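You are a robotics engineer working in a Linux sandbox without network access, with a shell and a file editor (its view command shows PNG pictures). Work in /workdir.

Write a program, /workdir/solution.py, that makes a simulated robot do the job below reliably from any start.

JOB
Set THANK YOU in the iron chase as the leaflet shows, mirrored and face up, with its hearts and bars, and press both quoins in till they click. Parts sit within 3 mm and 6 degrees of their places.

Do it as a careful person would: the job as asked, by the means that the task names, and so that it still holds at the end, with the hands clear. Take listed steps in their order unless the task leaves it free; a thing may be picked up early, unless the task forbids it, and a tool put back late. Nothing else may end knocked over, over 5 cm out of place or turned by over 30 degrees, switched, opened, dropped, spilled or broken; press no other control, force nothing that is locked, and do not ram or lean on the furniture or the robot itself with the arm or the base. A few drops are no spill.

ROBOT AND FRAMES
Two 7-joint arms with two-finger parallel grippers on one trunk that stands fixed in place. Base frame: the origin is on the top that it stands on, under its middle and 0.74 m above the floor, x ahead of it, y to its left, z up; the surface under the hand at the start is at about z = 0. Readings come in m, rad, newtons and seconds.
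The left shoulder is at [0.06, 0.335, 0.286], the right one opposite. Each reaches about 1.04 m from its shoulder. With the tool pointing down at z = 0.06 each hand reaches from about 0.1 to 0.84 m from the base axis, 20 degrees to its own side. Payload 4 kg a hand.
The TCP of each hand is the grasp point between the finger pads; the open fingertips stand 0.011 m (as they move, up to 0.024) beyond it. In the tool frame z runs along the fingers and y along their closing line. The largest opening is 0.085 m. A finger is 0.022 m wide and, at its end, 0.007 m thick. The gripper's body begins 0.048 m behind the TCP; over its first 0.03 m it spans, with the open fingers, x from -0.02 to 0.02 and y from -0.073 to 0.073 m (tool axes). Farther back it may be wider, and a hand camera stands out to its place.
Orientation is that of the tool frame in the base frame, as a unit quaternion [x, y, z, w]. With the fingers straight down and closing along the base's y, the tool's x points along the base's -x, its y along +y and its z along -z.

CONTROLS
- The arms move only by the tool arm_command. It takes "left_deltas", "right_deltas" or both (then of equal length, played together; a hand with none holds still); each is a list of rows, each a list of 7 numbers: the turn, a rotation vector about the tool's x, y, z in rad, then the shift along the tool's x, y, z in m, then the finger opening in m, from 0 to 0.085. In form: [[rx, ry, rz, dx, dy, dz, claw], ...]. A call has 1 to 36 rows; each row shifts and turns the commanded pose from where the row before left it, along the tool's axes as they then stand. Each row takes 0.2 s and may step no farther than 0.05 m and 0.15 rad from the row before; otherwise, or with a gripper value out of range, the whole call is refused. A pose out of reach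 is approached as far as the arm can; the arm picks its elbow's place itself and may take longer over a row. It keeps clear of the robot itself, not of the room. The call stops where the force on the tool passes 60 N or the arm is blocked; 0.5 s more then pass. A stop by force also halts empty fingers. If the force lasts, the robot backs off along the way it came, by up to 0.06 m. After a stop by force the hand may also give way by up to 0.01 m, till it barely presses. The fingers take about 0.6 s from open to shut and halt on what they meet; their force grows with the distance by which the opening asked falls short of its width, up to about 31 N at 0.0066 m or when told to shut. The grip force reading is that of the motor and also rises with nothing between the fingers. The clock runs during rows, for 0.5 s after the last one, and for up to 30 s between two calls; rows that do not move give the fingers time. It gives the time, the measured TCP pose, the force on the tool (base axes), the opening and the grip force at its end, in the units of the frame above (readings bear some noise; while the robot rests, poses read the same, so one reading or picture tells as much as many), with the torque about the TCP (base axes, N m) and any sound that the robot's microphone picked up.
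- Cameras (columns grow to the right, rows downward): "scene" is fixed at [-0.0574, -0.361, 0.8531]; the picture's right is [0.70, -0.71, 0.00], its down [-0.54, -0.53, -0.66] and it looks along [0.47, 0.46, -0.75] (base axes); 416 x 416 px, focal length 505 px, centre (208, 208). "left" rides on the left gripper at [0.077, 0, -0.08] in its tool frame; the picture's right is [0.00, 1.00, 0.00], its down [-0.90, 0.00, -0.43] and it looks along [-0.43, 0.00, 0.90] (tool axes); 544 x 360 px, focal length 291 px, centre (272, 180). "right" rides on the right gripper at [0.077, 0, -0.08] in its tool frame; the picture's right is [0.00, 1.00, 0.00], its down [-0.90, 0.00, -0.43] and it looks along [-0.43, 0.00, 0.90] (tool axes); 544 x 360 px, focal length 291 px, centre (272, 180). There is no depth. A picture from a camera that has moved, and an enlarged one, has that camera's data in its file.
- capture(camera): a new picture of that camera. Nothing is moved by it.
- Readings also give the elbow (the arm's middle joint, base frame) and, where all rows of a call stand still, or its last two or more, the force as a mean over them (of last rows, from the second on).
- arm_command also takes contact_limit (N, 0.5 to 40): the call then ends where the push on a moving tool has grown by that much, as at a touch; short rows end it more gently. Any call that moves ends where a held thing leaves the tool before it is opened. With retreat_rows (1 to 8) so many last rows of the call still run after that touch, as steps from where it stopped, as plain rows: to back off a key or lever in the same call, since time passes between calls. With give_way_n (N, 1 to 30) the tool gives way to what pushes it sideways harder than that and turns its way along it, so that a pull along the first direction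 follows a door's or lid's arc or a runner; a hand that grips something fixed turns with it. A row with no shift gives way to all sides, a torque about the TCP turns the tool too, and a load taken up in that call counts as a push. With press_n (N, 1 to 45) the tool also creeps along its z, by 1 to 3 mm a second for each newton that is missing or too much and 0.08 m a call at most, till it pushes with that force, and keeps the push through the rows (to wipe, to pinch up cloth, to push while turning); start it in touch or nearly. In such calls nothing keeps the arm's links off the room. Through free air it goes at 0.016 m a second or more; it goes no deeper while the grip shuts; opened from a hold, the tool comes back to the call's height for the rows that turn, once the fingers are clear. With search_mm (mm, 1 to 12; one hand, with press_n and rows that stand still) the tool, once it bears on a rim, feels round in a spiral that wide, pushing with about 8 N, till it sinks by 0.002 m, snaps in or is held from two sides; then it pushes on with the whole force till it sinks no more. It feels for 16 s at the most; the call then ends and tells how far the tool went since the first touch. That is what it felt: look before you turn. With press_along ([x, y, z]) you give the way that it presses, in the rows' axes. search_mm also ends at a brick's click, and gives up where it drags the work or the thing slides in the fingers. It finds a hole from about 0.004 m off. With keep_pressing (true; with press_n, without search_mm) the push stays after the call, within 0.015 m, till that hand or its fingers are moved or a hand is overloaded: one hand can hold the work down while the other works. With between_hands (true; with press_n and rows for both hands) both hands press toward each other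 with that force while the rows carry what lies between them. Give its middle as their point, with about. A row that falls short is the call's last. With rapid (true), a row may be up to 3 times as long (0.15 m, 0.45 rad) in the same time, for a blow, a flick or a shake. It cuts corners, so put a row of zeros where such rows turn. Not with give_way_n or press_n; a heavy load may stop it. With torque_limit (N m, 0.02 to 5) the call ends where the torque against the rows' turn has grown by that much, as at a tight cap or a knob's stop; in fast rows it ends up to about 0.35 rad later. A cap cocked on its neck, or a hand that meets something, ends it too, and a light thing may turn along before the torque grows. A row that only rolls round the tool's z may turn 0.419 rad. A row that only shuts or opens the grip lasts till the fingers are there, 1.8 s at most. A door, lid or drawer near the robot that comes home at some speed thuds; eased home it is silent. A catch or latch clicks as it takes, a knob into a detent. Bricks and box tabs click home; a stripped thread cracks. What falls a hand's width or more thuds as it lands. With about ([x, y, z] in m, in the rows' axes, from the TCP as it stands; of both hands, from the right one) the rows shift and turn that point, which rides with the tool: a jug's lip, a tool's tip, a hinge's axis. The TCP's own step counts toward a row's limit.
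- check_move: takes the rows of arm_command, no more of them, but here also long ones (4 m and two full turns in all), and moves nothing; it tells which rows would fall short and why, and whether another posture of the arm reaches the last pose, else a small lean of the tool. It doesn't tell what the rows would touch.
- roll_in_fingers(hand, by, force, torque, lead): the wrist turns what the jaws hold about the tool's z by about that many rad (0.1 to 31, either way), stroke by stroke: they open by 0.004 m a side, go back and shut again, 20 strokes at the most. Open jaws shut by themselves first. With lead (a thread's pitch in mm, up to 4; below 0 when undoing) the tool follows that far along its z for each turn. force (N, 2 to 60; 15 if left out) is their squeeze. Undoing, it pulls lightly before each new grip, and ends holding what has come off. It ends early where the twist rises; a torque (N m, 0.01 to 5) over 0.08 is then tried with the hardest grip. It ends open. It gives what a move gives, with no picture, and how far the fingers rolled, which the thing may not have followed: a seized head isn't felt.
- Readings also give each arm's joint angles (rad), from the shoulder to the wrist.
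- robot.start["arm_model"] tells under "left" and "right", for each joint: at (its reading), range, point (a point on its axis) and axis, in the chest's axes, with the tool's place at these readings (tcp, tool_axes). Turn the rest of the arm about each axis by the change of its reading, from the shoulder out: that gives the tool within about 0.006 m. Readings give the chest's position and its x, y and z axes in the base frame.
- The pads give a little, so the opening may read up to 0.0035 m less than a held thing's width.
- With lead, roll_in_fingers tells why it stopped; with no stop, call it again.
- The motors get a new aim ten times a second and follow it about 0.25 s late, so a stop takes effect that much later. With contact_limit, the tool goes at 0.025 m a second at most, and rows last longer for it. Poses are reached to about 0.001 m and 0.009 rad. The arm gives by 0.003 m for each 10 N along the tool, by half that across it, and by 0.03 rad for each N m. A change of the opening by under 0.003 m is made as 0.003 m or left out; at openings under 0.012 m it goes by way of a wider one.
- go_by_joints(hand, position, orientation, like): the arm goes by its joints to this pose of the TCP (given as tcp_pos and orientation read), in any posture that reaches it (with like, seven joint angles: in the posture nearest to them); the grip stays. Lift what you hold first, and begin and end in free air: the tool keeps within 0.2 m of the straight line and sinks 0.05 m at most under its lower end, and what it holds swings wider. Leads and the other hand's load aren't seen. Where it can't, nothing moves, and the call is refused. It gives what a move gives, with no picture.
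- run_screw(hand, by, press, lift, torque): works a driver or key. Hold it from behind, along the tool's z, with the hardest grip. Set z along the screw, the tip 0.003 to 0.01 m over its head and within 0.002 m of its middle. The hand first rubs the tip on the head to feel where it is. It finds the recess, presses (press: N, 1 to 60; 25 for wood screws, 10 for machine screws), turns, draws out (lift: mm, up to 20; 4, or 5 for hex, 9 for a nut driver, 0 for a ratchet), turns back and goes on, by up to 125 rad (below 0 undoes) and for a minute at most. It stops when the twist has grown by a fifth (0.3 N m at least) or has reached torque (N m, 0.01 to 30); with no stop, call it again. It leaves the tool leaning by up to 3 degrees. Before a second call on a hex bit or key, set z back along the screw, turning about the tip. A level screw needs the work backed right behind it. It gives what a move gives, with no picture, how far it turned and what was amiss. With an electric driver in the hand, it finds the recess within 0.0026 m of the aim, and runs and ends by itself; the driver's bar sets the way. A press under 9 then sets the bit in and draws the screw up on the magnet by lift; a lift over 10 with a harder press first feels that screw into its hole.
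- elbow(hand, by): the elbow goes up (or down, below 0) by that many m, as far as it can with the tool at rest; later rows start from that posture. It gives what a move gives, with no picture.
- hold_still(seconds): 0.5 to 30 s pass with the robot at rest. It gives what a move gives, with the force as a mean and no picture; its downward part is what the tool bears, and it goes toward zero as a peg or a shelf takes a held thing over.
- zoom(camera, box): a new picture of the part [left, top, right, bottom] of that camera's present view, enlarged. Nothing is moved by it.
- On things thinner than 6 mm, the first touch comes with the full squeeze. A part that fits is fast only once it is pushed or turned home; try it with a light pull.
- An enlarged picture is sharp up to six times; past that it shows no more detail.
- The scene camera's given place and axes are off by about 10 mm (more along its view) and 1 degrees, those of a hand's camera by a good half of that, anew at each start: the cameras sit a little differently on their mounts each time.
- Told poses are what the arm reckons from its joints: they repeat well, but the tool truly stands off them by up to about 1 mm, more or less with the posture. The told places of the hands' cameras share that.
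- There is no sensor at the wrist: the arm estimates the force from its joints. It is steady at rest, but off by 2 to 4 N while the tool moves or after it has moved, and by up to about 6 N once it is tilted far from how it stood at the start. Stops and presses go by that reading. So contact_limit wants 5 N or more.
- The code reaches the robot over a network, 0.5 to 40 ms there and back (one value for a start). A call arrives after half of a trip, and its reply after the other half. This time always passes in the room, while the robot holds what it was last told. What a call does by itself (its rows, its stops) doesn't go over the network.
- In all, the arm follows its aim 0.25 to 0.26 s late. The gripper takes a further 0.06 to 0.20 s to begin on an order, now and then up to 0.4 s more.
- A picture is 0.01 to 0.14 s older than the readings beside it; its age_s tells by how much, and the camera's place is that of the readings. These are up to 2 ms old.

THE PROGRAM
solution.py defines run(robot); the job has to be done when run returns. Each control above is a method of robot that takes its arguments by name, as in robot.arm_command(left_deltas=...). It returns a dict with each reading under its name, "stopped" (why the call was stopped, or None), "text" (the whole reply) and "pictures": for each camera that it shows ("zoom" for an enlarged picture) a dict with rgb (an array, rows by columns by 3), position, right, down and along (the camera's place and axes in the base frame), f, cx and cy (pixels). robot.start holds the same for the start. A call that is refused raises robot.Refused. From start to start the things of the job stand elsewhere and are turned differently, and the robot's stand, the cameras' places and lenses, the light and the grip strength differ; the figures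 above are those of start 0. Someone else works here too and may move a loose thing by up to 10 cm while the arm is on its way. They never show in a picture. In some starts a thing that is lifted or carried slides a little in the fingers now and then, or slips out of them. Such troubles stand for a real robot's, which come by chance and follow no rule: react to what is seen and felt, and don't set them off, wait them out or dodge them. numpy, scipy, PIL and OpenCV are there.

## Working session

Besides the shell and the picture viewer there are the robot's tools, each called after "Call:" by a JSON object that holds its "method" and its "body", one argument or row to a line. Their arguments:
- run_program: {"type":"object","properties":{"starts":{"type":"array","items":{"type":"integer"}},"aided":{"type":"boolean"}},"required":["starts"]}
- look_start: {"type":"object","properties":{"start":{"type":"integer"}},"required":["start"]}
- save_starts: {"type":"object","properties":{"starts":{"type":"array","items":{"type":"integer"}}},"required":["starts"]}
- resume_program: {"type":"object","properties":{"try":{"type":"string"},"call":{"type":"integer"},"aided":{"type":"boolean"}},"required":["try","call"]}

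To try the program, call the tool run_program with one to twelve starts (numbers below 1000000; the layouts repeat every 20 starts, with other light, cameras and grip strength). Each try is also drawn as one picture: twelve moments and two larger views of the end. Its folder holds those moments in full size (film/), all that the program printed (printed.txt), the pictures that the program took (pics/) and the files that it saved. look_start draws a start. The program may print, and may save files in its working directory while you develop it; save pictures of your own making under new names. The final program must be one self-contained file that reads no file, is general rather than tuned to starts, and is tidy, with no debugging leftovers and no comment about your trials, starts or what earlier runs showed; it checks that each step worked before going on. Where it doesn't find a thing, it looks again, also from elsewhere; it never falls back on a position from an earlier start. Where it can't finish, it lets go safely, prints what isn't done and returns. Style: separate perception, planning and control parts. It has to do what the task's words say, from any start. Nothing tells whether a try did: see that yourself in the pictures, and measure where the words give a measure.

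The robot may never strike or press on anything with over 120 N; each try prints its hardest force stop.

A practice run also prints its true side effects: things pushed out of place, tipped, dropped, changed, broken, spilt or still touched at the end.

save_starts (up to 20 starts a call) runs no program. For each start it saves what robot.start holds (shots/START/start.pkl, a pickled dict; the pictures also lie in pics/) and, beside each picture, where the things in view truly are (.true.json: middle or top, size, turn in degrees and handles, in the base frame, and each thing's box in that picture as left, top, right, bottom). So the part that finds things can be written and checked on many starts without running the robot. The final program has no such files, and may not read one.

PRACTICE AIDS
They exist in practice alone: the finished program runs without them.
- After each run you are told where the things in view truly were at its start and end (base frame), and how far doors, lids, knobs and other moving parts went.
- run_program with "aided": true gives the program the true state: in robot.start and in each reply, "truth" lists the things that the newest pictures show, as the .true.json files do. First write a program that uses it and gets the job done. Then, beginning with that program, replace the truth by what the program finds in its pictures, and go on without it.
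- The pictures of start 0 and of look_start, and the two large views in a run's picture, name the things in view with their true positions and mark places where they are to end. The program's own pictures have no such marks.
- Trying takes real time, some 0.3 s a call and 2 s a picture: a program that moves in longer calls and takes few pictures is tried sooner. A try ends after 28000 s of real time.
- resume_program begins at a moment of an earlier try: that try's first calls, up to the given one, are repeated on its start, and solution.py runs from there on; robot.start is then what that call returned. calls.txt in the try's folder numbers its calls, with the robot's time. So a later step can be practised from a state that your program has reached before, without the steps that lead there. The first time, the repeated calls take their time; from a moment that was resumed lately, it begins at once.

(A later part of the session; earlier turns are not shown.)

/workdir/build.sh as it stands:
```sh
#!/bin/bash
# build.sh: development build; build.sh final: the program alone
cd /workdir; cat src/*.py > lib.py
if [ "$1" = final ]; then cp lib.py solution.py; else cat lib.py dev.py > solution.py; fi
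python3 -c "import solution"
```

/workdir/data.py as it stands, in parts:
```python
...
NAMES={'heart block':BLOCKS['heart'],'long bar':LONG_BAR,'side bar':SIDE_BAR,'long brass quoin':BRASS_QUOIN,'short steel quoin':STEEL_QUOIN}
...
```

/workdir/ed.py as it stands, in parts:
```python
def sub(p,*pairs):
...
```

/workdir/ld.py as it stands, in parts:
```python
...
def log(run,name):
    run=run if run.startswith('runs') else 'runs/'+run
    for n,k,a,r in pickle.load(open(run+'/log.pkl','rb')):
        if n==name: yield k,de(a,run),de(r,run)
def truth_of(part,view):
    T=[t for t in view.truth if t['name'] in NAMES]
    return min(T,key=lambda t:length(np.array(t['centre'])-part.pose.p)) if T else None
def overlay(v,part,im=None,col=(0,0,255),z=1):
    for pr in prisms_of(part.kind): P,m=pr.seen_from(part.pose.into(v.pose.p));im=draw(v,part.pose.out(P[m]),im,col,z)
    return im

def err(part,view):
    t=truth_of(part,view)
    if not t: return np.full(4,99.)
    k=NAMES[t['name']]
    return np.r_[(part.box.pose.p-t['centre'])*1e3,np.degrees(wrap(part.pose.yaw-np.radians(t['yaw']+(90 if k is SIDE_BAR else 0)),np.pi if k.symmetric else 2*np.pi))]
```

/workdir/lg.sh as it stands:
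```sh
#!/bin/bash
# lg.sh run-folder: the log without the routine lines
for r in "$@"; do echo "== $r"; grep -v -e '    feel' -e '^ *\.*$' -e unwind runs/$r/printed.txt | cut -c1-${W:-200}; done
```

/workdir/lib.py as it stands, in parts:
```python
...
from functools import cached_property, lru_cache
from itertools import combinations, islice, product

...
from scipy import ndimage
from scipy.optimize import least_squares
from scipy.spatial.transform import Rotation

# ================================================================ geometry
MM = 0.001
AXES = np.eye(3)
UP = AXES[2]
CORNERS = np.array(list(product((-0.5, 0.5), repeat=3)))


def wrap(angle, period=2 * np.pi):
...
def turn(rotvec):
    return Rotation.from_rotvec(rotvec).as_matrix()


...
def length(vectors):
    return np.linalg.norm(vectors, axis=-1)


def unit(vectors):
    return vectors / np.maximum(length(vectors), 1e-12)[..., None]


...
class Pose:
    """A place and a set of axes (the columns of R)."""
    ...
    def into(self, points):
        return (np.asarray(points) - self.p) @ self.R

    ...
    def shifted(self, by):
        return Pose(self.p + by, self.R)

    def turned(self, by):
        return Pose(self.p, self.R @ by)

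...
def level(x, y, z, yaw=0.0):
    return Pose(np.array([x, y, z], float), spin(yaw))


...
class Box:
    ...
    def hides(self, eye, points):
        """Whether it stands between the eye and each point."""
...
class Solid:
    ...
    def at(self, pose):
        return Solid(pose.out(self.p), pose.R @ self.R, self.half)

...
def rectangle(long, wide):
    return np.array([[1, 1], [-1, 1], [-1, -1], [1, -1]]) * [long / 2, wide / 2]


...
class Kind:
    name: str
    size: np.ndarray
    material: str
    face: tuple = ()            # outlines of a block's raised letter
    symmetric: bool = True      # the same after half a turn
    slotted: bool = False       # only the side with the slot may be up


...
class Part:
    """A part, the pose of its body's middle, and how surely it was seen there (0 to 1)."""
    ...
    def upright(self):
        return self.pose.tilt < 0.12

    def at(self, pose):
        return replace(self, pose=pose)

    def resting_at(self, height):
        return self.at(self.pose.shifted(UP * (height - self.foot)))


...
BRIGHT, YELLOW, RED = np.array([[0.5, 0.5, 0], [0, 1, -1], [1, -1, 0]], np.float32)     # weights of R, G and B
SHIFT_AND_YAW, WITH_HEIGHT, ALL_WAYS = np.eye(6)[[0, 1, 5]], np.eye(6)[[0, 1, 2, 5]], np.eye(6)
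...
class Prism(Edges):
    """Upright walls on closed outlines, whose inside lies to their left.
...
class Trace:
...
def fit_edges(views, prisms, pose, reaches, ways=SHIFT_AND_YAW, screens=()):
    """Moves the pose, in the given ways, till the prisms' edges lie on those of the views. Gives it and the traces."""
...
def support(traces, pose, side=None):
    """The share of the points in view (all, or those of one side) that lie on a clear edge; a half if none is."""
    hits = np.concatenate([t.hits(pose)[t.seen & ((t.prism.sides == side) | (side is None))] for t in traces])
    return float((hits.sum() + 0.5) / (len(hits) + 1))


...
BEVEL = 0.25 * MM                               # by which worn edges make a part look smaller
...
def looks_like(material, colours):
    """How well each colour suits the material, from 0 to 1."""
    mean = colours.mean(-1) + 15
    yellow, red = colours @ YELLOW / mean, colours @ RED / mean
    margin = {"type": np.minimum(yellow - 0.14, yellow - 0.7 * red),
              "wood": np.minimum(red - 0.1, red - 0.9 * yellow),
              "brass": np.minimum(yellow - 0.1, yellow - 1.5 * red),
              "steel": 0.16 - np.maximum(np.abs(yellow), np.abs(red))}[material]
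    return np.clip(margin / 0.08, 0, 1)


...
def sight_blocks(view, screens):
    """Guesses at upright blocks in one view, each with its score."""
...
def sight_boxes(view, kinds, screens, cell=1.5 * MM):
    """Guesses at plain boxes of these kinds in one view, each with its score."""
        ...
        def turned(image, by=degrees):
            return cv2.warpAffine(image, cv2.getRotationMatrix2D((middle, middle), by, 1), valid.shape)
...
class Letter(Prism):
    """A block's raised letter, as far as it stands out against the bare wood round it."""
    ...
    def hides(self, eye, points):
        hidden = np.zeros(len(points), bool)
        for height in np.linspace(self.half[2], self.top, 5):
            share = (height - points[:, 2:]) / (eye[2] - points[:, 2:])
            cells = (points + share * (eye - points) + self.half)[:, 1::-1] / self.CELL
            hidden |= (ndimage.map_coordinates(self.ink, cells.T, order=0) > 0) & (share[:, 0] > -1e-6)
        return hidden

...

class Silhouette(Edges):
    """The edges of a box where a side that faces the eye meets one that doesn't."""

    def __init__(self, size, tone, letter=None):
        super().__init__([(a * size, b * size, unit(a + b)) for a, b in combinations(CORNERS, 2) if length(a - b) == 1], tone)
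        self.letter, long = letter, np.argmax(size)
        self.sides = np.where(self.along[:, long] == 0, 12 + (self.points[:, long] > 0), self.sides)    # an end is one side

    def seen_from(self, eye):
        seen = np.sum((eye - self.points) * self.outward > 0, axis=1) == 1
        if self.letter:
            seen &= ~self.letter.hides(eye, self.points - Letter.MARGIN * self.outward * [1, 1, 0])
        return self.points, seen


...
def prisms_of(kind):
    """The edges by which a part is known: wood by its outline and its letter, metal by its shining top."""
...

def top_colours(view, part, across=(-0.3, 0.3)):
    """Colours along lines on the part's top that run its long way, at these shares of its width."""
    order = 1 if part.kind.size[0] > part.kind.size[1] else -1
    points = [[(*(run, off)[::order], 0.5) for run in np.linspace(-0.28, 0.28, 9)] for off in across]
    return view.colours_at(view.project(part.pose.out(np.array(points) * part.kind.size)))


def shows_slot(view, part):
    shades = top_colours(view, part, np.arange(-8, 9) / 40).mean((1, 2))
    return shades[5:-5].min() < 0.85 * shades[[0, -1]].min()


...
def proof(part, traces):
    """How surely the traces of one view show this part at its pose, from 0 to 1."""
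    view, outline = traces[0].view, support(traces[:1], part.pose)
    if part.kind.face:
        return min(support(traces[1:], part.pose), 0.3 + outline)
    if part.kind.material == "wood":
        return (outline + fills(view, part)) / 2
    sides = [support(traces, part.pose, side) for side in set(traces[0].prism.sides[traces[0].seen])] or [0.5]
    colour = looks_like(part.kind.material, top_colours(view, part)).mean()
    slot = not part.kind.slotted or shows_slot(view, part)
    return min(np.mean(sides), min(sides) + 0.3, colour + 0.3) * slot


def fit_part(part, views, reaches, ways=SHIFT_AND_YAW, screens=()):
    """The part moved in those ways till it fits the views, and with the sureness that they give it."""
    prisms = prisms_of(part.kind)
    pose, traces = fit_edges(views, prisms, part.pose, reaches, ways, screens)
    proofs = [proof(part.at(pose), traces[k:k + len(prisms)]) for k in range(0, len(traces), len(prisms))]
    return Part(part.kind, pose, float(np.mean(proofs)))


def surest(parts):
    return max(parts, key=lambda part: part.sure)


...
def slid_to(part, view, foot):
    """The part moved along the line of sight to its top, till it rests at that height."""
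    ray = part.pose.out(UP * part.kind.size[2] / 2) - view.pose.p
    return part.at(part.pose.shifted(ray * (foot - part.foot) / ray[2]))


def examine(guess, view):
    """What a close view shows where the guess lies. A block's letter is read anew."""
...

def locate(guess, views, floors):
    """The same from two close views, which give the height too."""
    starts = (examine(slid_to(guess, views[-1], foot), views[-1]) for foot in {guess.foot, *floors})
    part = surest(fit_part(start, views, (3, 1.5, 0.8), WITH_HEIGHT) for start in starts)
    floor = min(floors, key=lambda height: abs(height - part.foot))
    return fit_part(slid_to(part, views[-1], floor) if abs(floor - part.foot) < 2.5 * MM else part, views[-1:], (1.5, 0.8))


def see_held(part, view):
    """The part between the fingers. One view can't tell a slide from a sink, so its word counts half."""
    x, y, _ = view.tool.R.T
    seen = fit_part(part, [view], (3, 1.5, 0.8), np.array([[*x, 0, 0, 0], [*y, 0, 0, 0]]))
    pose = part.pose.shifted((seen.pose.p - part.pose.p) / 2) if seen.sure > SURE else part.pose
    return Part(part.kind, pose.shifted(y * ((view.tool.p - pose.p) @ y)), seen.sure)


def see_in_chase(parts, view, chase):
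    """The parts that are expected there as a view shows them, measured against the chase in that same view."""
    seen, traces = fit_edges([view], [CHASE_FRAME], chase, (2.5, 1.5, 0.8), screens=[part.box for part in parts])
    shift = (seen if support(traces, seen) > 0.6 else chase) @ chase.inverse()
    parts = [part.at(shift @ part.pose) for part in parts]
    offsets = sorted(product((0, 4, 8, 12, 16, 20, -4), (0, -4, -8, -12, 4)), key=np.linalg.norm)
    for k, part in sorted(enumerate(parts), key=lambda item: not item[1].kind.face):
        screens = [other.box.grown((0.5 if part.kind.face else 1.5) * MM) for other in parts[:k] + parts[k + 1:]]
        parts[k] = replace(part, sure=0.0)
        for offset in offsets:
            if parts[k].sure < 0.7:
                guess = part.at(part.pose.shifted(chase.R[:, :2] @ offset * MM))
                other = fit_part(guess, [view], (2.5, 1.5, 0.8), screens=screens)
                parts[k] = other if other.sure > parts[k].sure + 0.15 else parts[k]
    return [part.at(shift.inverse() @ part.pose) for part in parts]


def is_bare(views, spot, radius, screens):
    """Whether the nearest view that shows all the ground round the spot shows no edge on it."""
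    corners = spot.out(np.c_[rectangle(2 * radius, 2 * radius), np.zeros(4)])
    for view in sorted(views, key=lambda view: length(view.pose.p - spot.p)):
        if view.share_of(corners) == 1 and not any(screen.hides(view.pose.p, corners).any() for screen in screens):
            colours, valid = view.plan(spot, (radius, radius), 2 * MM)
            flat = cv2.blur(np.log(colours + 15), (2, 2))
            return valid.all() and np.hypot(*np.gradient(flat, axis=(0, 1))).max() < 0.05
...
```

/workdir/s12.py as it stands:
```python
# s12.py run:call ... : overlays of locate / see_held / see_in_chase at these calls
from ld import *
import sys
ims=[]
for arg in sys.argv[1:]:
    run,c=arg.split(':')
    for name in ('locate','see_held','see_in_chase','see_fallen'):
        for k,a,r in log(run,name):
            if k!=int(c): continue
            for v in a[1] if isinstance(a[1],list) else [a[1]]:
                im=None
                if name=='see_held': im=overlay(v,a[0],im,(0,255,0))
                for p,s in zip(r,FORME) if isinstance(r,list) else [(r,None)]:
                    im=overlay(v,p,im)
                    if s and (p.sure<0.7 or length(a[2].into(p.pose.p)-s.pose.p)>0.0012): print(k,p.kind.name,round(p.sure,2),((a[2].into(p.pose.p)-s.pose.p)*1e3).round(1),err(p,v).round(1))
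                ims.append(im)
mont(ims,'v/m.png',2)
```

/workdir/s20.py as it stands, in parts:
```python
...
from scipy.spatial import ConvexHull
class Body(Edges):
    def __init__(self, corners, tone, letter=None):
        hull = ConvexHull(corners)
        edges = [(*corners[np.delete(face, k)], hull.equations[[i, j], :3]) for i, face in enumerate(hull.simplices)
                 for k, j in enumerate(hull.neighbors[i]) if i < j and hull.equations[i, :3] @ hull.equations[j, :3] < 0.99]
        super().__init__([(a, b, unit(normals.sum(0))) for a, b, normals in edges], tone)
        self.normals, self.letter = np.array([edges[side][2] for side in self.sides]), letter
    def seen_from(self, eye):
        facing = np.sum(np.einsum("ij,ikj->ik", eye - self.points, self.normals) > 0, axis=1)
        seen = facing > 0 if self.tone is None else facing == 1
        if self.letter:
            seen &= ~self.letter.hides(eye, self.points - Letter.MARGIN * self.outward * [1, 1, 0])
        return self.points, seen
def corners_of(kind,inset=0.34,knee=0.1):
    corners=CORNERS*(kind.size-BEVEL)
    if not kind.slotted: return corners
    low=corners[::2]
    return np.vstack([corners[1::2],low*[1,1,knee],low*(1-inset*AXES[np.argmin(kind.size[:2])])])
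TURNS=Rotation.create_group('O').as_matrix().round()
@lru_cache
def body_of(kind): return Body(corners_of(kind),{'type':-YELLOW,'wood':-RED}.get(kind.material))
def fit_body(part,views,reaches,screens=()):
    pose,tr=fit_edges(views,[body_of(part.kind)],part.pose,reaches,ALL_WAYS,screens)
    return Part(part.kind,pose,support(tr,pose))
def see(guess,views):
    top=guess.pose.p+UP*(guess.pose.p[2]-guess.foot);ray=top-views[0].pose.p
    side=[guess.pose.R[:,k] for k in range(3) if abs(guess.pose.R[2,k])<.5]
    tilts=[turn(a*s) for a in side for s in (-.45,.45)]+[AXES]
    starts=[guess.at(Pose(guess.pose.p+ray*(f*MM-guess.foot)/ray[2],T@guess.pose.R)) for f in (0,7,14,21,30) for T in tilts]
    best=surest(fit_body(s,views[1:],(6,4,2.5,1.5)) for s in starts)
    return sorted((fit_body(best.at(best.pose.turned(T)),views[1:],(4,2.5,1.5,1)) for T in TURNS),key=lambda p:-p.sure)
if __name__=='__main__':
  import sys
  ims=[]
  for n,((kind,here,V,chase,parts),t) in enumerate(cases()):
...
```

```bash
cd /workdir && cat > s22.py <<'E'
from ld import *
for run in sorted(glob.glob('runs/02[0-4]_*')):
    if not os.path.exists(run+'/log.pkl'): continue
    for k,a,r in log(run,'examine'):
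        if r.kind.material in('steel',) and r.sure>0.55:
            v=a[1];t=truth_of(r,v);ok=t and NAMES[t['name']] is r.kind and length(np.array(t['centre'])-r.pose.p)<0.006
            pose,tr=fit_edges([v],prisms_of(r.kind),r.pose,(0.8,))
            top=top_colours(v,r).mean();ring=top_colours(v,r,(-1.3,1.3)).mean()
            if not ok or r.sure<0.85: print(run[5:],k,r.kind.name,ok,'%.2f'%r.sure,np.array([support(tr,pose,s) for s in range(4)]),[int(tr[0].seen[tr[0].prism.sides==s].sum()) for s in range(4)],'%.0f %.0f'%(top,ring))
E
python3 s22.py
```

```text
020_start3 90 side bar False 0.59 [0.93 0.78 0.39 0.43] [6, 48, 6, 48] 50 86
020_start3 98 side bar False 0.71 [0.92 0.45 0.27 0.92] [6, 48, 6, 48] 53 174
020_start3 99 side bar False 0.62 [0.38 0.4  0.75 0.96] [6, 48, 6, 48] 57 183
021_start1 60 side bar False 0.60 [0.33 0.97 0.79 0.31] [6, 48, 6, 48] 44 99
021_start1 76 side bar False 0.60 [0.93 0.89 0.36 0.31] [6, 48, 6, 48] 63 147
021_start1 80 side bar False 0.61 [0.56 0.57 0.89 0.53] [6, 48, 6, 48] 6 52
021_start1 84 side bar False 0.58 [0.57 0.5  0.62 0.49] [6, 48, 6, 48] 5 56
021_start2 70 side bar True 0.80 [0.91 0.9  0.9  0.9 ] [6, 48, 6, 48] 232 89
021_start2 83 side bar False 0.61 [0.91 0.31 0.41 0.86] [6, 48, 6, 48] 6 49
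021_start3 93 side bar False 0.68 [0.92 0.37 0.21 0.93] [6, 48, 6, 48] 54 176
021_start3 94 side bar False 0.56 [0.79 0.38 0.55 0.4 ] [6, 48, 6, 48] 64 151
021_start3 95 side bar False 0.59 [0.91 0.84 0.39 0.27] [6, 48, 6, 48] 59 126
021_start3 95 side bar False 0.60 [0.37 0.31 0.92 0.87] [6, 48, 6, 48] 62 173
021_start3 235 side bar False 0.64 [0.19 0.45 0.76 0.96] [6, 48, 6, 48] 60 154
021_start3 387 side bar False 0.58 [0.44 0.97 0.5  0.32] [6, 48, 0, 45] 124 77
021_start3 422 side bar False 0.58 [0.76 0.96 0.36 0.28] [6, 48, 6, 48] 62 137
021_start3 422 side bar False 0.57 [0.92 0.27 0.34 0.95] [6, 48, 6, 48] 58 107
021_start3 429 side bar False 0.61 [0.78 0.53 0.52 0.56] [6, 48, 6, 48] 37 95
021_start3 464 side bar False 0.66 [0.5  0.98 0.64 0.38] [0, 47, 6, 34] 145 97
021_start3 472 side bar False 0.56 [0.45 0.95 0.5  0.28] [6, 48, 0, 44] 128 78
021_start3 514 side bar False 0.58 [0.21 0.39 0.5  0.98] [6, 48, 6, 48] 49 67
021_start3 757 side bar False 0.65 [0.78 0.71 0.37 0.68] [6, 48, 6, 48] 27 28
021_start3 767 side bar False 0.56 [0.59 0.99 0.39 0.3 ] [6, 48, 6, 48] 137 93
021_start3 771 side bar False 0.70 [0.93 0.41 0.47 0.97] [6, 48, 6, 48] 55 169
021_start3 772 side bar False 0.56 [0.3  0.99 0.54 0.25] [6, 48, 6, 48] 162 92
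021_start3 773 side bar False 0.72 [0.44 0.48 0.9  0.98] [6, 48, 6, 48] 54 135
021_start3 783 side bar False 0.60 [0.84 0.57 0.47 0.33] [6, 48, 6, 48] 57 89
021_start3 810 side bar False 0.66 [0.86 0.42 0.45 0.93] [6, 48, 6, 48] 36 86
021_start3 816 side bar False 0.60 [0.16 0.34 0.78 0.97] [6, 48, 6, 48] 58 111
021_start3 891 side bar False 0.63 [0.82 0.92 0.3  0.33] [6, 48, 6, 48] 63 135
021_start3 899 side bar False 0.70 [0.87 0.4  0.61 0.95] [6, 48, 6, 48] 36 90
021_start3 900 side bar False 0.57 [0.32 0.74 0.93 0.27] [6, 48, 6, 48] 78 97
021_start3 944 side bar False 0.57 [0.44 0.97 0.5  0.3 ] [6, 48, 0, 45] 121 74
021_start3 985 side bar False 0.74 [0.77 0.57 0.3  0.85] [6, 48, 6, 48] 35 84
021_start3 1065 side bar False 0.64 [0.27 0.44 0.7  0.98] [6, 47, 5, 48] 52 94
021_start3 1065 side bar False 0.63 [0.74 0.36 0.24 0.97] [6, 48, 6, 48] 56 100
021_start3 1066 side bar False 0.58 [0.79 0.97 0.26 0.29] [6, 48, 6, 48] 63 138
021_start3 1073 side bar False 0.66 [0.68 0.57 0.57 0.95] [6, 48, 6, 48] 35 88
021_start3 1078 side bar False 0.66 [0.23 0.88 0.92 0.43] [6, 48, 6, 48] 56 152
021_start3 1132 side bar False 0.61 [0.9  0.57 0.46 0.36] [6, 48, 6, 48] 63 99
021_start3 1152 side bar False 0.58 [0.77 0.28 0.29 0.98] [6, 48, 6, 48] 59 106
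021_start3 1152 side bar False 0.65 [0.93 0.99 0.36 0.42] [6, 48, 6, 48] 100 85
021_start3 1160 side bar False 0.61 [0.84 0.54 0.47 0.61] [6, 48, 6, 48] 33 81
021_start3 1161 side bar False 0.57 [0.89 0.46 0.39 0.39] [6, 48, 6, 48] 64 143
021_start3 1166 side bar False 0.57 [0.75 0.97 0.19 0.49] [6, 48, 6, 48] 54 105
021_start3 1221 side bar False 0.66 [0.89 0.55 0.27 0.33] [6, 48, 6, 48] 58 93
021_start3 1228 side bar False 0.56 [0.43 0.23 0.84 0.67] [2, 48, 6, 39] 99 106
021_start3 1241 side bar False 0.56 [0.75 0.4  0.31 0.38] [6, 48, 6, 48] 61 135
021_start3 1242 side bar False 0.59 [0.76 0.37 0.28 0.96] [6, 48, 6, 48] 52 94
021_start3 1250 side bar False 0.74 [0.85 0.52 0.55 0.93] [6, 48, 6, 48] 35 83
021_start4 79 side bar False 0.57 [0.92 0.27 0.31 0.66] [6, 48, 6, 48] 9 61
021_start5 81 side bar False 0.56 [0.88 0.48 0.61 0.31] [6, 48, 6, 48] 6 59
021_start5 96 side bar False 0.61 [0.51 0.3  0.93 0.9 ] [6, 48, 6, 48] 66 151
021_start5 97 side bar False 0.57 [0.93 0.28 0.26 0.88] [6, 48, 6, 48] 68 193
021_start7 67 side bar False 0.55 [0.9  0.3  0.21 0.84] [6, 48, 6, 48] 60 173
021_start7 87 side bar False 0.59 [0.91 0.46 0.28 0.52] [6, 48, 6, 48] 21 59
021_start7 676 side bar False 0.67 [0.91 0.43 0.32 0.87] [6, 48, 6, 48] 51 157
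021_start8 72 steel quoin True 0.79 [0.96 0.98 0.44 0.9 ] [14, 25, 6, 25] 139 83
021_start8 83 side bar False 0.57 [0.88 0.26 0.63 0.44] [6, 48, 6, 48] 5 58
021_start8 95 side bar False 0.64 [0.93 0.36 0.45 0.89] [6, 48, 6, 48] 70 193
021_start8 96 side bar False 0.58 [0.19 0.32 0.93 0.92] [6, 48, 6, 48] 65 148
021_start8 116 side bar False 0.63 [0.32 0.85 0.93 0.35] [6, 48, 6, 48] 157 116
021_start8 507 side bar False 0.57 [0.22 0.28 0.93 0.89] [6, 48, 6, 48] 121 83
021_start8 513 side bar False 0.56 [0.5  0.27 0.92 0.88] [6, 48, 6, 48] 141 109
021_start8 534 side bar False 0.56 [0.44 0.99 0.26 0.37] [6, 48, 6, 48] 113 80
023_start6 79 side bar False 0.62 [0.89 0.55 0.49 0.52] [6, 48, 6, 48] 4 46
023_start6 83 side bar False 0.66 [0.78 0.39 0.4  0.8 ] [6, 48, 6, 48] 5 50
023_start8 84 side bar False 0.60 [0.88 0.29 0.47 0.66] [6, 48, 6, 48] 5 51
023_start8 90 side bar False 0.79 [0.93 0.99 0.5  0.47] [6, 43, 0, 47] 71 54
023_start8 97 side bar False 0.66 [0.48 0.46 0.71 0.99] [6, 48, 6, 48] 65 163
023_start8 113 side bar False 0.59 [0.17 0.85 0.93 0.33] [6, 48, 6, 48] 141 103
023_start8 118 side bar False 0.59 [0.35 0.87 0.92 0.29] [6, 48, 6, 48] 90 71
024_start1 74 side bar False 0.59 [0.93 0.88 0.37 0.29] [6, 48, 6, 48] 67 155
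024_start1 82 side bar False 0.63 [0.88 0.5  0.65 0.47] [6, 48, 6, 48] 5 64
024_start1 568 side bar False 0.63 [0.92 0.34 0.25 0.69] [6, 48, 6, 48] 26 50
024_start1 582 side bar False 0.67 [0.78 0.46 0.5  0.63] [6, 48, 0, 48] 23 47
024_start1 583 steel quoin False 0.55 [0.52 0.54 0.55 0.64] [14, 25, 14, 25] 4 69
024_start1 601 side bar False 0.64 [0.29 0.55 0.44 0.96] [6, 48, 6, 48] 61 102
024_start1 623 side bar False 0.57 [0.37 0.43 0.93 0.89] [6, 48, 6, 48] 59 97
024_start1 660 side bar False 0.65 [0.77 0.39 0.22 0.96] [6, 48, 6, 48] 57 97
024_start1 681 side bar False 0.61 [0.36 0.34 0.93 0.77] [6, 48, 6, 48] 63 150
024_start1 681 side bar False 0.61 [0.4  0.35 0.93 0.78] [6, 48, 6, 48] 63 148
024_start1 682 side bar False 0.57 [0.9  0.59 0.24 0.31] [6, 48, 6, 48] 66 161
024_start1 694 side bar False 0.60 [0.84 0.55 0.54 0.27] [6, 48, 6, 48] 57 96
024_start1 713 side bar False 0.62 [0.26 0.47 0.5  0.85] [6, 43, 0, 48] 49 89
024_start1 714 side bar False 0.60 [0.76 0.95 0.28 0.29] [6, 48, 6, 48] 62 139
024_start1 765 side bar False 0.66 [0.93 0.35 0.54 0.87] [6, 48, 6, 48] 58 96
024_start1 765 side bar False 0.56 [0.92 0.66 0.24 0.32] [6, 48, 6, 48] 58 116
024_start1 780 side bar False 0.57 [0.83 0.64 0.5  0.34] [6, 48, 6, 48] 54 99
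024_start1 787 side bar False 0.64 [0.25 0.37 0.79 0.87] [6, 48, 6, 48] 62 160
024_start1 788 side bar False 0.61 [0.07 0.35 0.17 0.86] [6, 48, 6, 48] 66 141
024_start2 71 side bar True 0.79 [0.93 0.89 0.93 0.89] [6, 48, 6, 48] 223 85
024_start2 83 steel quoin False 0.61 [0.55 0.71 0.75 0.38] [14, 25, 14, 25] 4 82
024_start4 80 side bar False 0.56 [0.89 0.26 0.52 0.62] [6, 48, 6, 48] 8 58
024_start6 81 side bar False 0.70 [0.92 0.46 0.59 0.75] [6, 48, 6, 48] 5 50
024_start7 70 side bar False 0.56 [0.22 0.86 0.92 0.29] [6, 48, 6, 48] 58 147
024_start7 143 side bar False 0.62 [0.93 0.32 0.25 0.87] [6, 48, 6, 48] 37 97
024_start7 251 side bar False 0.62 [0.93 0.37 0.38 0.88] [6, 48, 6, 48] 50 189
024_start7 310 side bar False 0.58 [0.5  0.69 0.13 0.34] [6, 48, 6, 48] 37 73
024_start7 331 side bar False 0.66 [0.78 0.4  0.15 0.89] [6, 48, 6, 48] 36 96
024_start7 345 side bar False 0.58 [0.92 0.32 0.25 0.91] [6, 48, 6, 48] 53 184
024_start7 422 side bar False 0.55 [0.53 0.35 0.36 0.73] [6, 48, 6, 48] 59 118
024_start7 487 side bar False 0.61 [0.26 0.98 0.32 0.28] [6, 48, 6, 48] 60 186
024_start7 515 side bar False 0.57 [0.43 0.43 0.23 0.96] [6, 48, 6, 48] 33 83
024_start7 516 side bar False 0.58 [0.86 0.3  0.31 0.83] [6, 48, 6, 48] 38 95
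024_start7 530 side bar False 0.61 [0.1  0.31 0.27 0.91] [6, 48, 6, 48] 47 164
024_start7 589 side bar False 0.57 [0.19 0.33 0.51 0.48] [6, 48, 6, 48] 33 51
024_start7 609 side bar False 0.59 [0.55 0.4  0.38 0.99] [6, 48, 6, 48] 36 98
024_start7 624 side bar False 0.59 [0.18 0.3  0.48 0.92] [6, 48, 6, 48] 49 170
024_start7 684 side bar False 0.60 [0.92 0.74 0.39 0.37] [6, 48, 6, 48] 39 77
024_start7 706 side bar False 0.65 [0.92 0.34 0.53 0.87] [6, 48, 6, 48] 41 109
024_start7 794 side bar False 0.55 [0.4  0.33 0.51 0.99] [6, 48, 6, 48] 122 49
024_start7 885 side bar False 0.55 [0.47 0.3  0.48 0.99] [6, 48, 6, 48] 117 46
024_start7 950 side bar False 0.61 [0.29 0.87 0.92 0.33] [6, 48, 6, 48] 57 166
024_start7 963 side bar False 0.60 [0.46 0.63 0.77 0.5 ] [6, 48, 6, 48] 5 56
```

```bash
cd /workdir && cat s14.py && cat ed.py && cat > e30.py <<'E'
from ed import sub
sub('a','from scipy.optimize import least_squares\n','from scipy.optimize import least_squares\nfrom scipy.spatial import ConvexHull\n',
 'from itertools import combinations, islice, product','from itertools import cycle, islice, product',
 'CORNERS = np.array(list(product((-0.5, 0.5), repeat=3)))\n','''CORNERS = np.array(list(product((-0.5, 0.5), repeat=3)))
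CUBE_TURNS = Rotation.create_group("O").as_matrix().round()         # the 24 ways in which a box can lie
''')
sub('b','''    slotted: bool = False       # only the side with the slot may be up
''','''    slotted: bool = False       # a quoin: a slot in its top, and flanks that taper toward its foot

    @property
    def corners(self):
        corners = CORNERS * self.size
        if not self.slotted:
            return corners
        foot, taper = corners[::2], 1 - 0.34 * AXES[np.argmin(self.size[:2])]
        return np.vstack([corners[1::2], foot * [1, 1, 0.1], foot * taper])
''','return self.pose.tilt < 0.12','return self.pose.tilt < 0.06',
'''    def resting_at(self, height):
''','''    def levelled(self):
        """Truly upright, if it is nearly so."""
        return self.at(level(*self.pose.p, self.pose.yaw)) if self.upright else self

    def resting_at(self, height):
''')
sub('d',
'"steel": 0.16 - np.maximum(np.abs(yellow), np.abs(red))}[material]','"steel": np.minimum(0.16 - np.maximum(np.abs(yellow), np.abs(red)), (mean - 40) / 200)}[material]',
('class Silhouette(Edges):','def top_colours('),'''class Body(Edges):
    """The edges of a part's body. With a tone, only those of its silhouette count; without, all that the eye sees."""

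    def __init__(self, kind, tone, letter=None):
        hull = ConvexHull(kind.corners * (1 - BEVEL / kind.size))
        normals = hull.equations[:, :3]
        edges = [(*hull.points[np.delete(face, k)], normals[[i, j]]) for i, face in enumerate(hull.simplices)
                 for k, j in enumerate(hull.neighbors[i]) if i < j and normals[i] @ normals[j] < 0.99]
        super().__init__([(a, b, unit(pair.sum(0))) for a, b, pair in edges], tone)
        self.faces, self.letter = np.array([edges[side][2] for side in self.sides]), letter

    def seen_from(self, eye):
        facing = np.sum(np.einsum("ij,ikj->ik", eye - self.points, self.faces) > 0, axis=1)
        seen = facing > 0 if self.tone is None else facing == 1
        if self.letter:
            seen &= ~self.letter.hides(eye, self.points - Letter.MARGIN * self.outward * [1, 1, 0])
        return self.points, seen


@lru_cache
def body_of(kind):
    return Body(kind, {"type": -YELLOW, "wood": -RED}.get(kind.material), Letter(kind) if kind.face else None)


@lru_cache
def prisms_of(kind):
    """The edges by which an upright part is known: wood by its outline and its letter, metal by its shining top."""
    body = body_of(kind)
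    if body.tone is None:
        return [Prism([rectangle(*kind.size[:2])], kind.size[2] / 2, -BRIGHT)]
    return [body, body.letter] if kind.face else [body]


''',
('    sides = [support(traces, part.pose, side)','def fit_part('),'''    sides = sorted(support(traces, part.pose, side) for side in set(traces[0].prism.sides[traces[0].seen])) or [0.5]
    edges = np.mean(sides) * shows_slot(view, part) if part.kind.slotted else np.mean(sides[:2]) + 0.05
    return min(edges, looks_like(part.kind.material, top_colours(view, part)).mean() + 0.3)


''',
'def surest(parts):','''def fit_body(part, views, reaches, ways=ALL_WAYS, screens=()):
    """The same for a part that may lie any way up."""
    pose, traces = fit_edges(views, [body_of(part.kind)], part.pose, reaches, ways, screens)
    return Part(part.kind, pose, support(traces, pose) + 0.15)


def surest(parts):''',
('def locate(','def see_held('),'''def locate(guess, views, floors):
    """The same from two close views, which give the height too."""
    if not guess.upright:
        return surest(fit_body(guess.at(guess.pose.shifted(UP * rise * MM)), views, (3, 1.5, 0.8), WITH_HEIGHT)
                      for rise in (0, -4, 4))
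    starts = [examine(slid_to(guess, views[-1], foot), views[-1]) for foot in {guess.foot, *floors}]
    part = surest(fit_part(start, views, (3, 1.5, 0.8), ways) for start in starts for ways in (SHIFT_AND_YAW, WITH_HEIGHT))
    floor = min(floors, key=lambda height: abs(height - part.foot))
    part = slid_to(part, views[-1], floor) if abs(floor - part.foot) < 2.6 * MM else part
    last = fit_part(part, views[-1:], (1.5, 0.8))
    return replace(last, sure=max(last.sure, part.sure))


def guess_fallen(kind, view, screens):
    """Guesses at a part of this kind that may lie on any face, each with its score."""
    for axes in (np.roll(AXES, k, axis=0) for k in range(3)):
        for score, guess in sight_boxes(view, [replace(kind, size=axes @ kind.size)], screens):
            yield score, Part(kind, guess.pose.turned(axes))
    if kind.face:
        yield from ((score, guess) for score, guess in sight_blocks(view, screens) if guess.kind is kind)


def marked(part, views):
    """How well the views that look onto the part's top show its letter or slot there; 0.3 where nothing tells."""
    views = [view for view in views if unit(part.pose.into(view.pose.p))[2] > 0.3]
    if views and part.kind.face:
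        pose, traces = fit_edges(views, [body_of(part.kind).letter], part.pose, (1.2, 0.8), ALL_WAYS[:3])
        return support(traces, pose)
    return np.mean([shows_slot(view, part) for view in views]) if views and part.kind.slotted else 0.3


def see_fallen(guess, eye, views, screens):
    """How the part lies that was guessed at from the eye's place, by views from all round it."""
    kind, pose = guess.kind, guess.pose
    tilts = [AXES] + [turn(axis * angle) for axis in pose.R.T if abs(axis[2]) < 0.5 for angle in (-0.45, 0.45)]
    alike = {frozenset(map(tuple, kind.corners @ way.T)): way for way in CUBE_TURNS
             if np.abs(np.abs(way) @ kind.size - kind.size).max() < 5 * MM}
    starts = [guess.at(Pose(pose.p + unit(eye - pose.p) * rise * MM, tilt @ pose.R @ way))
              for rise, tilt, way in product((0, 8, 16, 26), tilts, alike.values())]
    rough = sorted((fit_body(start, views, (6, 4, 2.5)) for start in starts), key=lambda part: -part.sure)
    body = surest(fit_body(part, views, (2.5, 1.5, 1), screens=screens) for part in rough[:8])
    options = [fit_body(body.at(body.pose.turned(way)), views, (4, 2.5, 1.5, 1), screens=screens) for way in CUBE_TURNS]
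    return max(options, key=lambda part: part.sure + marked(part, views) + 0.01 * part.pose.R[2, 2]).levelled()


''')
E
python3 e30.py && ./build.sh && sed -i 's/for pr in prisms_of(part.kind):/for pr in prisms_of(part.kind) if part.upright else [body_of(part.kind)]:/' ld.py
```

```text
import lib,sys
from ld import *
runs=['021_start%d'%k for k in (2,3,4,5,6,7,8)]+['020_start3']
if sys.argv[1]=='l':
    R={}
    for run in runs:
      for k,a,r in log(run,'locate'):
        n=locate(*a);e=err(n,a[1][-1])
        if r.sure>0.5: R.setdefault(run,[]).append((n.kind,n.sure,e,k))
        elif n.sure>0.5: print('FALSE?',run,k,n.kind.name,n.sure,e)
    for grp,f in (('block',lambda k:bool(k.face)),('bar',lambda k:k is LONG_BAR),('metal',lambda k:k.material in('steel','brass'))):
        E=np.array([np.r_[s,e-np.median([x[2] for x in rs],0)*[1,1,0,0],int(run[-1]),c] for run,rs in R.items() for k,s,e,c in rs if f(k)])
        print('locate',grp,len(E),'sure',np.percentile(E[:,0],[0,5,50]),'xy',np.percentile(length(E[:,1:3]),[50,90,100]),'z',np.abs(E[:,3]).max().round(1),'yaw',np.percentile(abs(E[:,4]),[90,100]))
        print(E[(E[:,0]<.7)|(length(E[:,1:4])>2)])
else:
    G={}
    for run in runs:
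      for k,a,r in list(log(run,'see_in_chase'))[5:]:
        if len(a[0])<6: continue
        ex=[]
        for p in a[0]:
            s=min((s for s in FORME if s.kind is p.kind),key=lambda s:(a[2]@s.pose).apart(p.pose));h=a[2]@s.pose
            ex.append(p.at(h.turned(spin(np.pi)) if h.R[:,0]@p.pose.R[:,0]<0 else h))
        ps=see_in_chase(ex,*a[1:]);es=np.array([err(p,a[1]) for p in ps]);m=np.median(es,0)*[1,1,0,0]
        for p,e in zip(ps,es): G.setdefault('block' if p.kind.face else p.kind.name,[]).append(np.r_[p.sure,e-m,int(run[-1]),k])
    for grp in G:
        E=np.array(G[grp]);print('chase',grp,len(E),'sure',np.percentile(E[:,0],[0,5,50]),'xy',np.percentile(length(E[:,1:3]),[50,90,100]),'yaw',np.percentile(abs(E[:,4]),[90,100]))
        print(E[(E[:,0]<.6)|(length(E[:,1:3])>1.6)][:12])
def sub(p,*pairs):
    p=p if '/' in p or p.endswith('.py') else __import__('glob').glob(f'/workdir/src/{p}_*.py')[0]
    s=open(p).read()
    for a,b in zip(pairs[::2],pairs[1::2]):
        if isinstance(a,tuple):
            i=s.index(a[0]);j=s.index(a[1],i) if a[1] else len(s);s=s[:i]+b+s[j:];continue
        assert s.count(a)==1,(p,a,s.count(a))
        s=s.replace(a,b)
    open(p,'w').write(s)
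```

```bash
cd /workdir && python3 - <<'E'
from ed import sub
sub('d','for foot in {guess.foot, *floors}]','for foot in {*floors, max(guess.foot, *floors)}]','< 2.6 * MM else','< 2.5 * MM else')
sub('s14.py',"+['020_start3']","+['024_start%d'%k for k in (1,2,4,6,9)]")
E
./build.sh; (python3 s14.py l > v/l.txt &  python3 s14.py c > v/c.txt; wait); cat v/l.txt v/c.txt
```

```text
FALSE? 024_start1 557 side bar 0.943067399736002 [ 0.45 -0.85 -0.6  -0.68]
locate block 146 sure [0.67 0.8  0.94] xy [0.55 1.24 2.96] z 4.7 yaw [0.5  1.98]
[[  0.67   2.76   1.08   4.7    1.98   2.   485.  ]
 [  0.96   2.24   0.    -0.3    0.14   1.   263.  ]]
locate bar 49 sure [0.75 0.79 0.96] xy [0.3  1.26 7.08] z 4.4 yaw [0.4  0.49]
[[  0.96  -2.2   -0.82  -0.6   -0.17   1.   524.  ]
 [  0.94   3.26  -6.29  -0.6    0.18   4.   313.  ]
 [  0.95  -2.4    0.12  -0.6   -0.15   6.   534.  ]
 [  0.95  -0.58   1.2    4.4    0.17   9.   525.  ]]
locate metal 34 sure [0.3  0.35 0.91] xy [ 0.93 24.77 50.45] z 4.6 yaw [179.77 180.  ]
[[   0.4    -6.99   25.23    2.16 -180.      1.    607.  ]
 [   0.36  -31.03   20.04   -4.6   179.79    1.    665.  ]
 [   0.42   -5.47   20.77   -4.6   179.78    1.    719.  ]
 [   0.32  -32.27   19.85   -4.6   179.73    1.    770.  ]
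 [   0.3    -5.92  -50.11   -4.6   179.98    1.    793.  ]
 [   0.97    2.11    0.5    -0.      0.32    4.    701.  ]
 [   0.89    1.92    1.19    0.     -0.24    4.    722.  ]]
chase block 1034 sure [0.61 0.78 0.91] xy [0.37 0.69 1.27] yaw [0.44 1.83]
[]
chase long bar 167 sure [0.3  0.79 0.96] xy [ 0.49  1.04 18.45] yaw [  0.8  179.91]
[[  0.3  -17.92   0.2   -4.6  179.89   3.   332.  ]
 [  0.32 -18.44  -0.41  -4.6  179.91   3.   335.  ]
 [  0.93   1.64  -0.2   -0.6   -1.14   3.   699.  ]
 [  0.79   2.55   0.02  -0.6    0.38   5.   533.  ]
 [  0.71   2.25   0.16  -0.6   -0.25   6.   609.  ]
 [  0.92   0.18   2.34  -0.6   -0.79   1.   343.  ]
 [  0.91   0.09   3.    -0.6   -0.49   1.   551.  ]
 [  0.89   0.65   1.88  -0.6    0.33   2.   350.  ]
 [  0.93   0.16   4.19  -0.6   -0.61   2.   556.  ]
 [  0.92   0.38   2.8   -0.6   -0.31   4.   351.  ]
 [  0.79   0.3    3.64  -0.6   -0.33   4.   642.  ]
 [  0.92   0.25   2.52  -0.6   -0.01   9.   312.  ]]
chase side bar 32 sure [0.65 0.69 0.78] xy [0.44 0.63 0.8 ] yaw [0.35 0.48]
[]
chase brass quoin 24 sure [0.8  0.82 0.88] xy [0.3  0.72 0.83] yaw [0.49 0.57]
[]
chase steel quoin 16 sure [0.77 0.78 0.83] xy [0.26 0.73 0.78] yaw [0.5  0.67]
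[]
```

```bash
cd /workdir && python3 s12.py 024_start4:313 024_start2:556 024_start1:551; ./lg.sh 024_start2 | grep -A3 -B6 '^\[556' | cut -c1-150; grep -B12 '^\[556' runs/024_start2/printed.txt | cut -c1-100
```

```text
[522 650s]   chase 11 heart least 0.89 worst 1.3 err [-1.1 -1.2 -0.3] -0.4 tilt 0
[523 650s]   plan right final c0.5 lean 0 q [ 0.2  0.4 -0.6  1.8  0.1  0.8  0.8]
[528 656s]   locate long bar 0.98 [ 375. -210.   12.] err [-2.1 -1.3 -0.6] -0.3 tilt 0
[529 656s]   plan right final c0.5 lean 0 q [ 0.3  0.5 -0.   2.   0.   0.6 -0.2]
[536 668s]   held 0.82 moved [0.5 0.2 0. ] 0.0 err [-2.2 -0.9 -0.1] 0.1 tilt 0
[553 699s]     push long bar
[556 701s]   chase 12 long bar least 0.83 worst 1.0 err [-0.8  2.7 -0.6] -0.6 tilt 0
[557 701s]   plan right final c0.7 lean 0 q [ 0.2  0.9 -0.9  1.2  0.5  1.5  2.1]
[562 708s]   locate side bar 0.91 [ 444. -328.   12.] err [-2.1 -1.3 -0.6] -0.1 tilt 0
[563 708s]   plan right final c0.6 lean 0 q [-0.2  0.6 -0.3  2.   0.3  0.6  0.9]
[522 650s]   chase 11 heart least 0.89 worst 1.3 err [-1.1 -1.2 -0.3] -0.4 tilt 0
[523 650s]   plan right final c0.5 lean 0 q [ 0.2  0.4 -0.6  1.8  0.1  0.8  0.8]
[528 656s]   locate long bar 0.98 [ 375. -210.   12.] err [-2.1 -1.3 -0.6] -0.3 tilt 0
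[529 656s]   plan right final c0.5 lean 0 q [ 0.3  0.5 -0.   2.   0.   0.6 -0.2]
[532 662s]     feel 0.8 [ 0.2 -0.4  0.6] F [ 0.8 -0.4  0.5]
[536 668s]   held 0.82 moved [0.5 0.2 0. ] 0.0 err [-2.2 -0.9 -0.1] 0.1 tilt 0
[538 672s]     feel 3.9 [-0.1  0.2  3.9] F [0.5 0.  2.2]
[543 679s]     feel 0.6 [ 0.1 -0.4  0.4] F [1.6 0.5 1.4]
[545 681s]     feel 1.6 [-1.7  1.4 -0. ] F [ 0.5 -0.2  1.7]
[549 693s]     feel 0.8 [ 0.2 -0.5 -0.6] F [0.5 0.4 1.5]
[551 697s]     feel 5.6 [ 0.1 -5.6  0.6] F [ 0.3 -3.8  1. ]
[553 699s]     push long bar
[556 701s]   chase 12 long bar least 0.83 worst 1.0 err [-0.8  2.7 -0.6] -0.6 tilt 0
```

View /workdir/v/m.png

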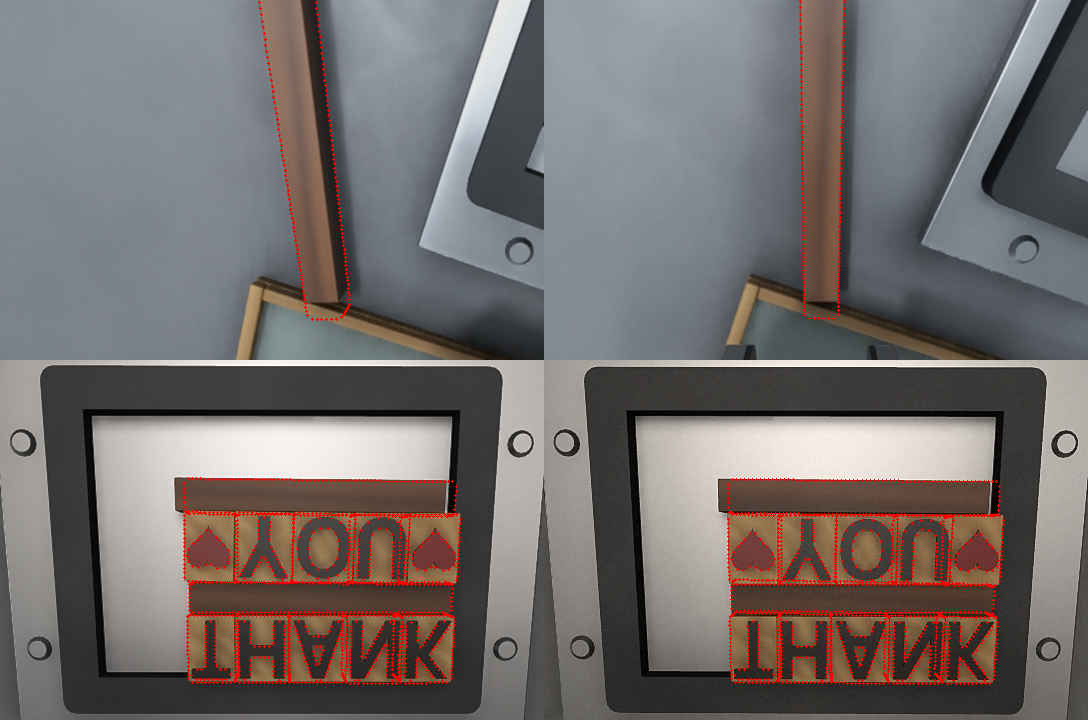

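```bash
cd /workdir && cat > s18.py <<'E'
from ld import *
for run,c in (('024_start9',525),('021_start2',485),('024_start4',313)):
 for k,a,r in log(run,'locate'):
    if k==c:
        g,V,F=a;print('guess',err(g,V[0]),F,'old',err(r,V[0]),r.sure)
        for f in F:
            e=examine(slid_to(g,V[-1],f),V[-1])
            for w in (SHIFT_AND_YAW,WITH_HEIGHT):
                p=fit_part(e,V,(3,1.5,.8),w);print(f,err(e,V[0]),round(e.sure,2),err(p,V[0]),round(p.sure,3))
E
python3 s18.py
```

```text
guess [-0.26  0.02  1.9  -0.07] [0.0, 0.005] old [-1.86  0.17  4.4   0.17] 0.9459224939346313
0.0 [-0.85 -0.98 -0.6   0.21] 0.95 [-0.86 -0.98 -0.6   0.2 ] 0.95
0.0 [-0.85 -0.98 -0.6   0.21] 0.95 [-1.34 -0.37  0.42  0.21] 0.952
0.005 [-2.32  0.78  4.4   0.19] 0.95 [-1.85  0.15  4.4   0.17] 0.943
0.005 [-2.32  0.78  4.4   0.19] 0.95 [-1.48 -0.25  2.27  0.21] 0.953
guess [-1.01 -3.1   2.2   0.06] [0.0, 0.005] old [ 1.64 -0.43  4.7   1.99] 0.6278559193675272
0.0 [-0.43 -1.24 -0.3   0.08] 0.87 [-0.61 -0.98 -0.3  -2.15] 0.475
0.0 [-0.43 -1.24 -0.3   0.08] 0.87 [ 0.33 -0.86  2.79  0.17] 0.674
0.005 [ 1.9  -0.21  4.7   0.09] 0.86 [ 1.27 -0.77  4.7   1.81] 0.617
0.005 [ 1.9  -0.21  4.7   0.09] 0.86 [ 0.33 -0.86  2.79  0.19] 0.672
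guess [-1.58 -1.57  1.9   0.27] [0.0, 0.005] old [ 1.04 -6.41 -0.6   0.18] 0.9425589442253113
0.0 [-1.48  0.45 -0.6   0.18] 0.92 [-1.27 -0.35 -0.6   0.16] 0.778
0.0 [-1.48  0.45 -0.6   0.18] 0.92 [-1.26 -0.11 -0.07  0.16] 0.805
0.005 [ 0.51 -4.92  4.4   0.17] 0.95 [ 0.17 -3.98  4.4   0.16] 0.742
0.005 [ 0.51 -4.92  4.4   0.17] 0.95 [ 1.02 -6.33 -0.1   0.16] 0.878
```

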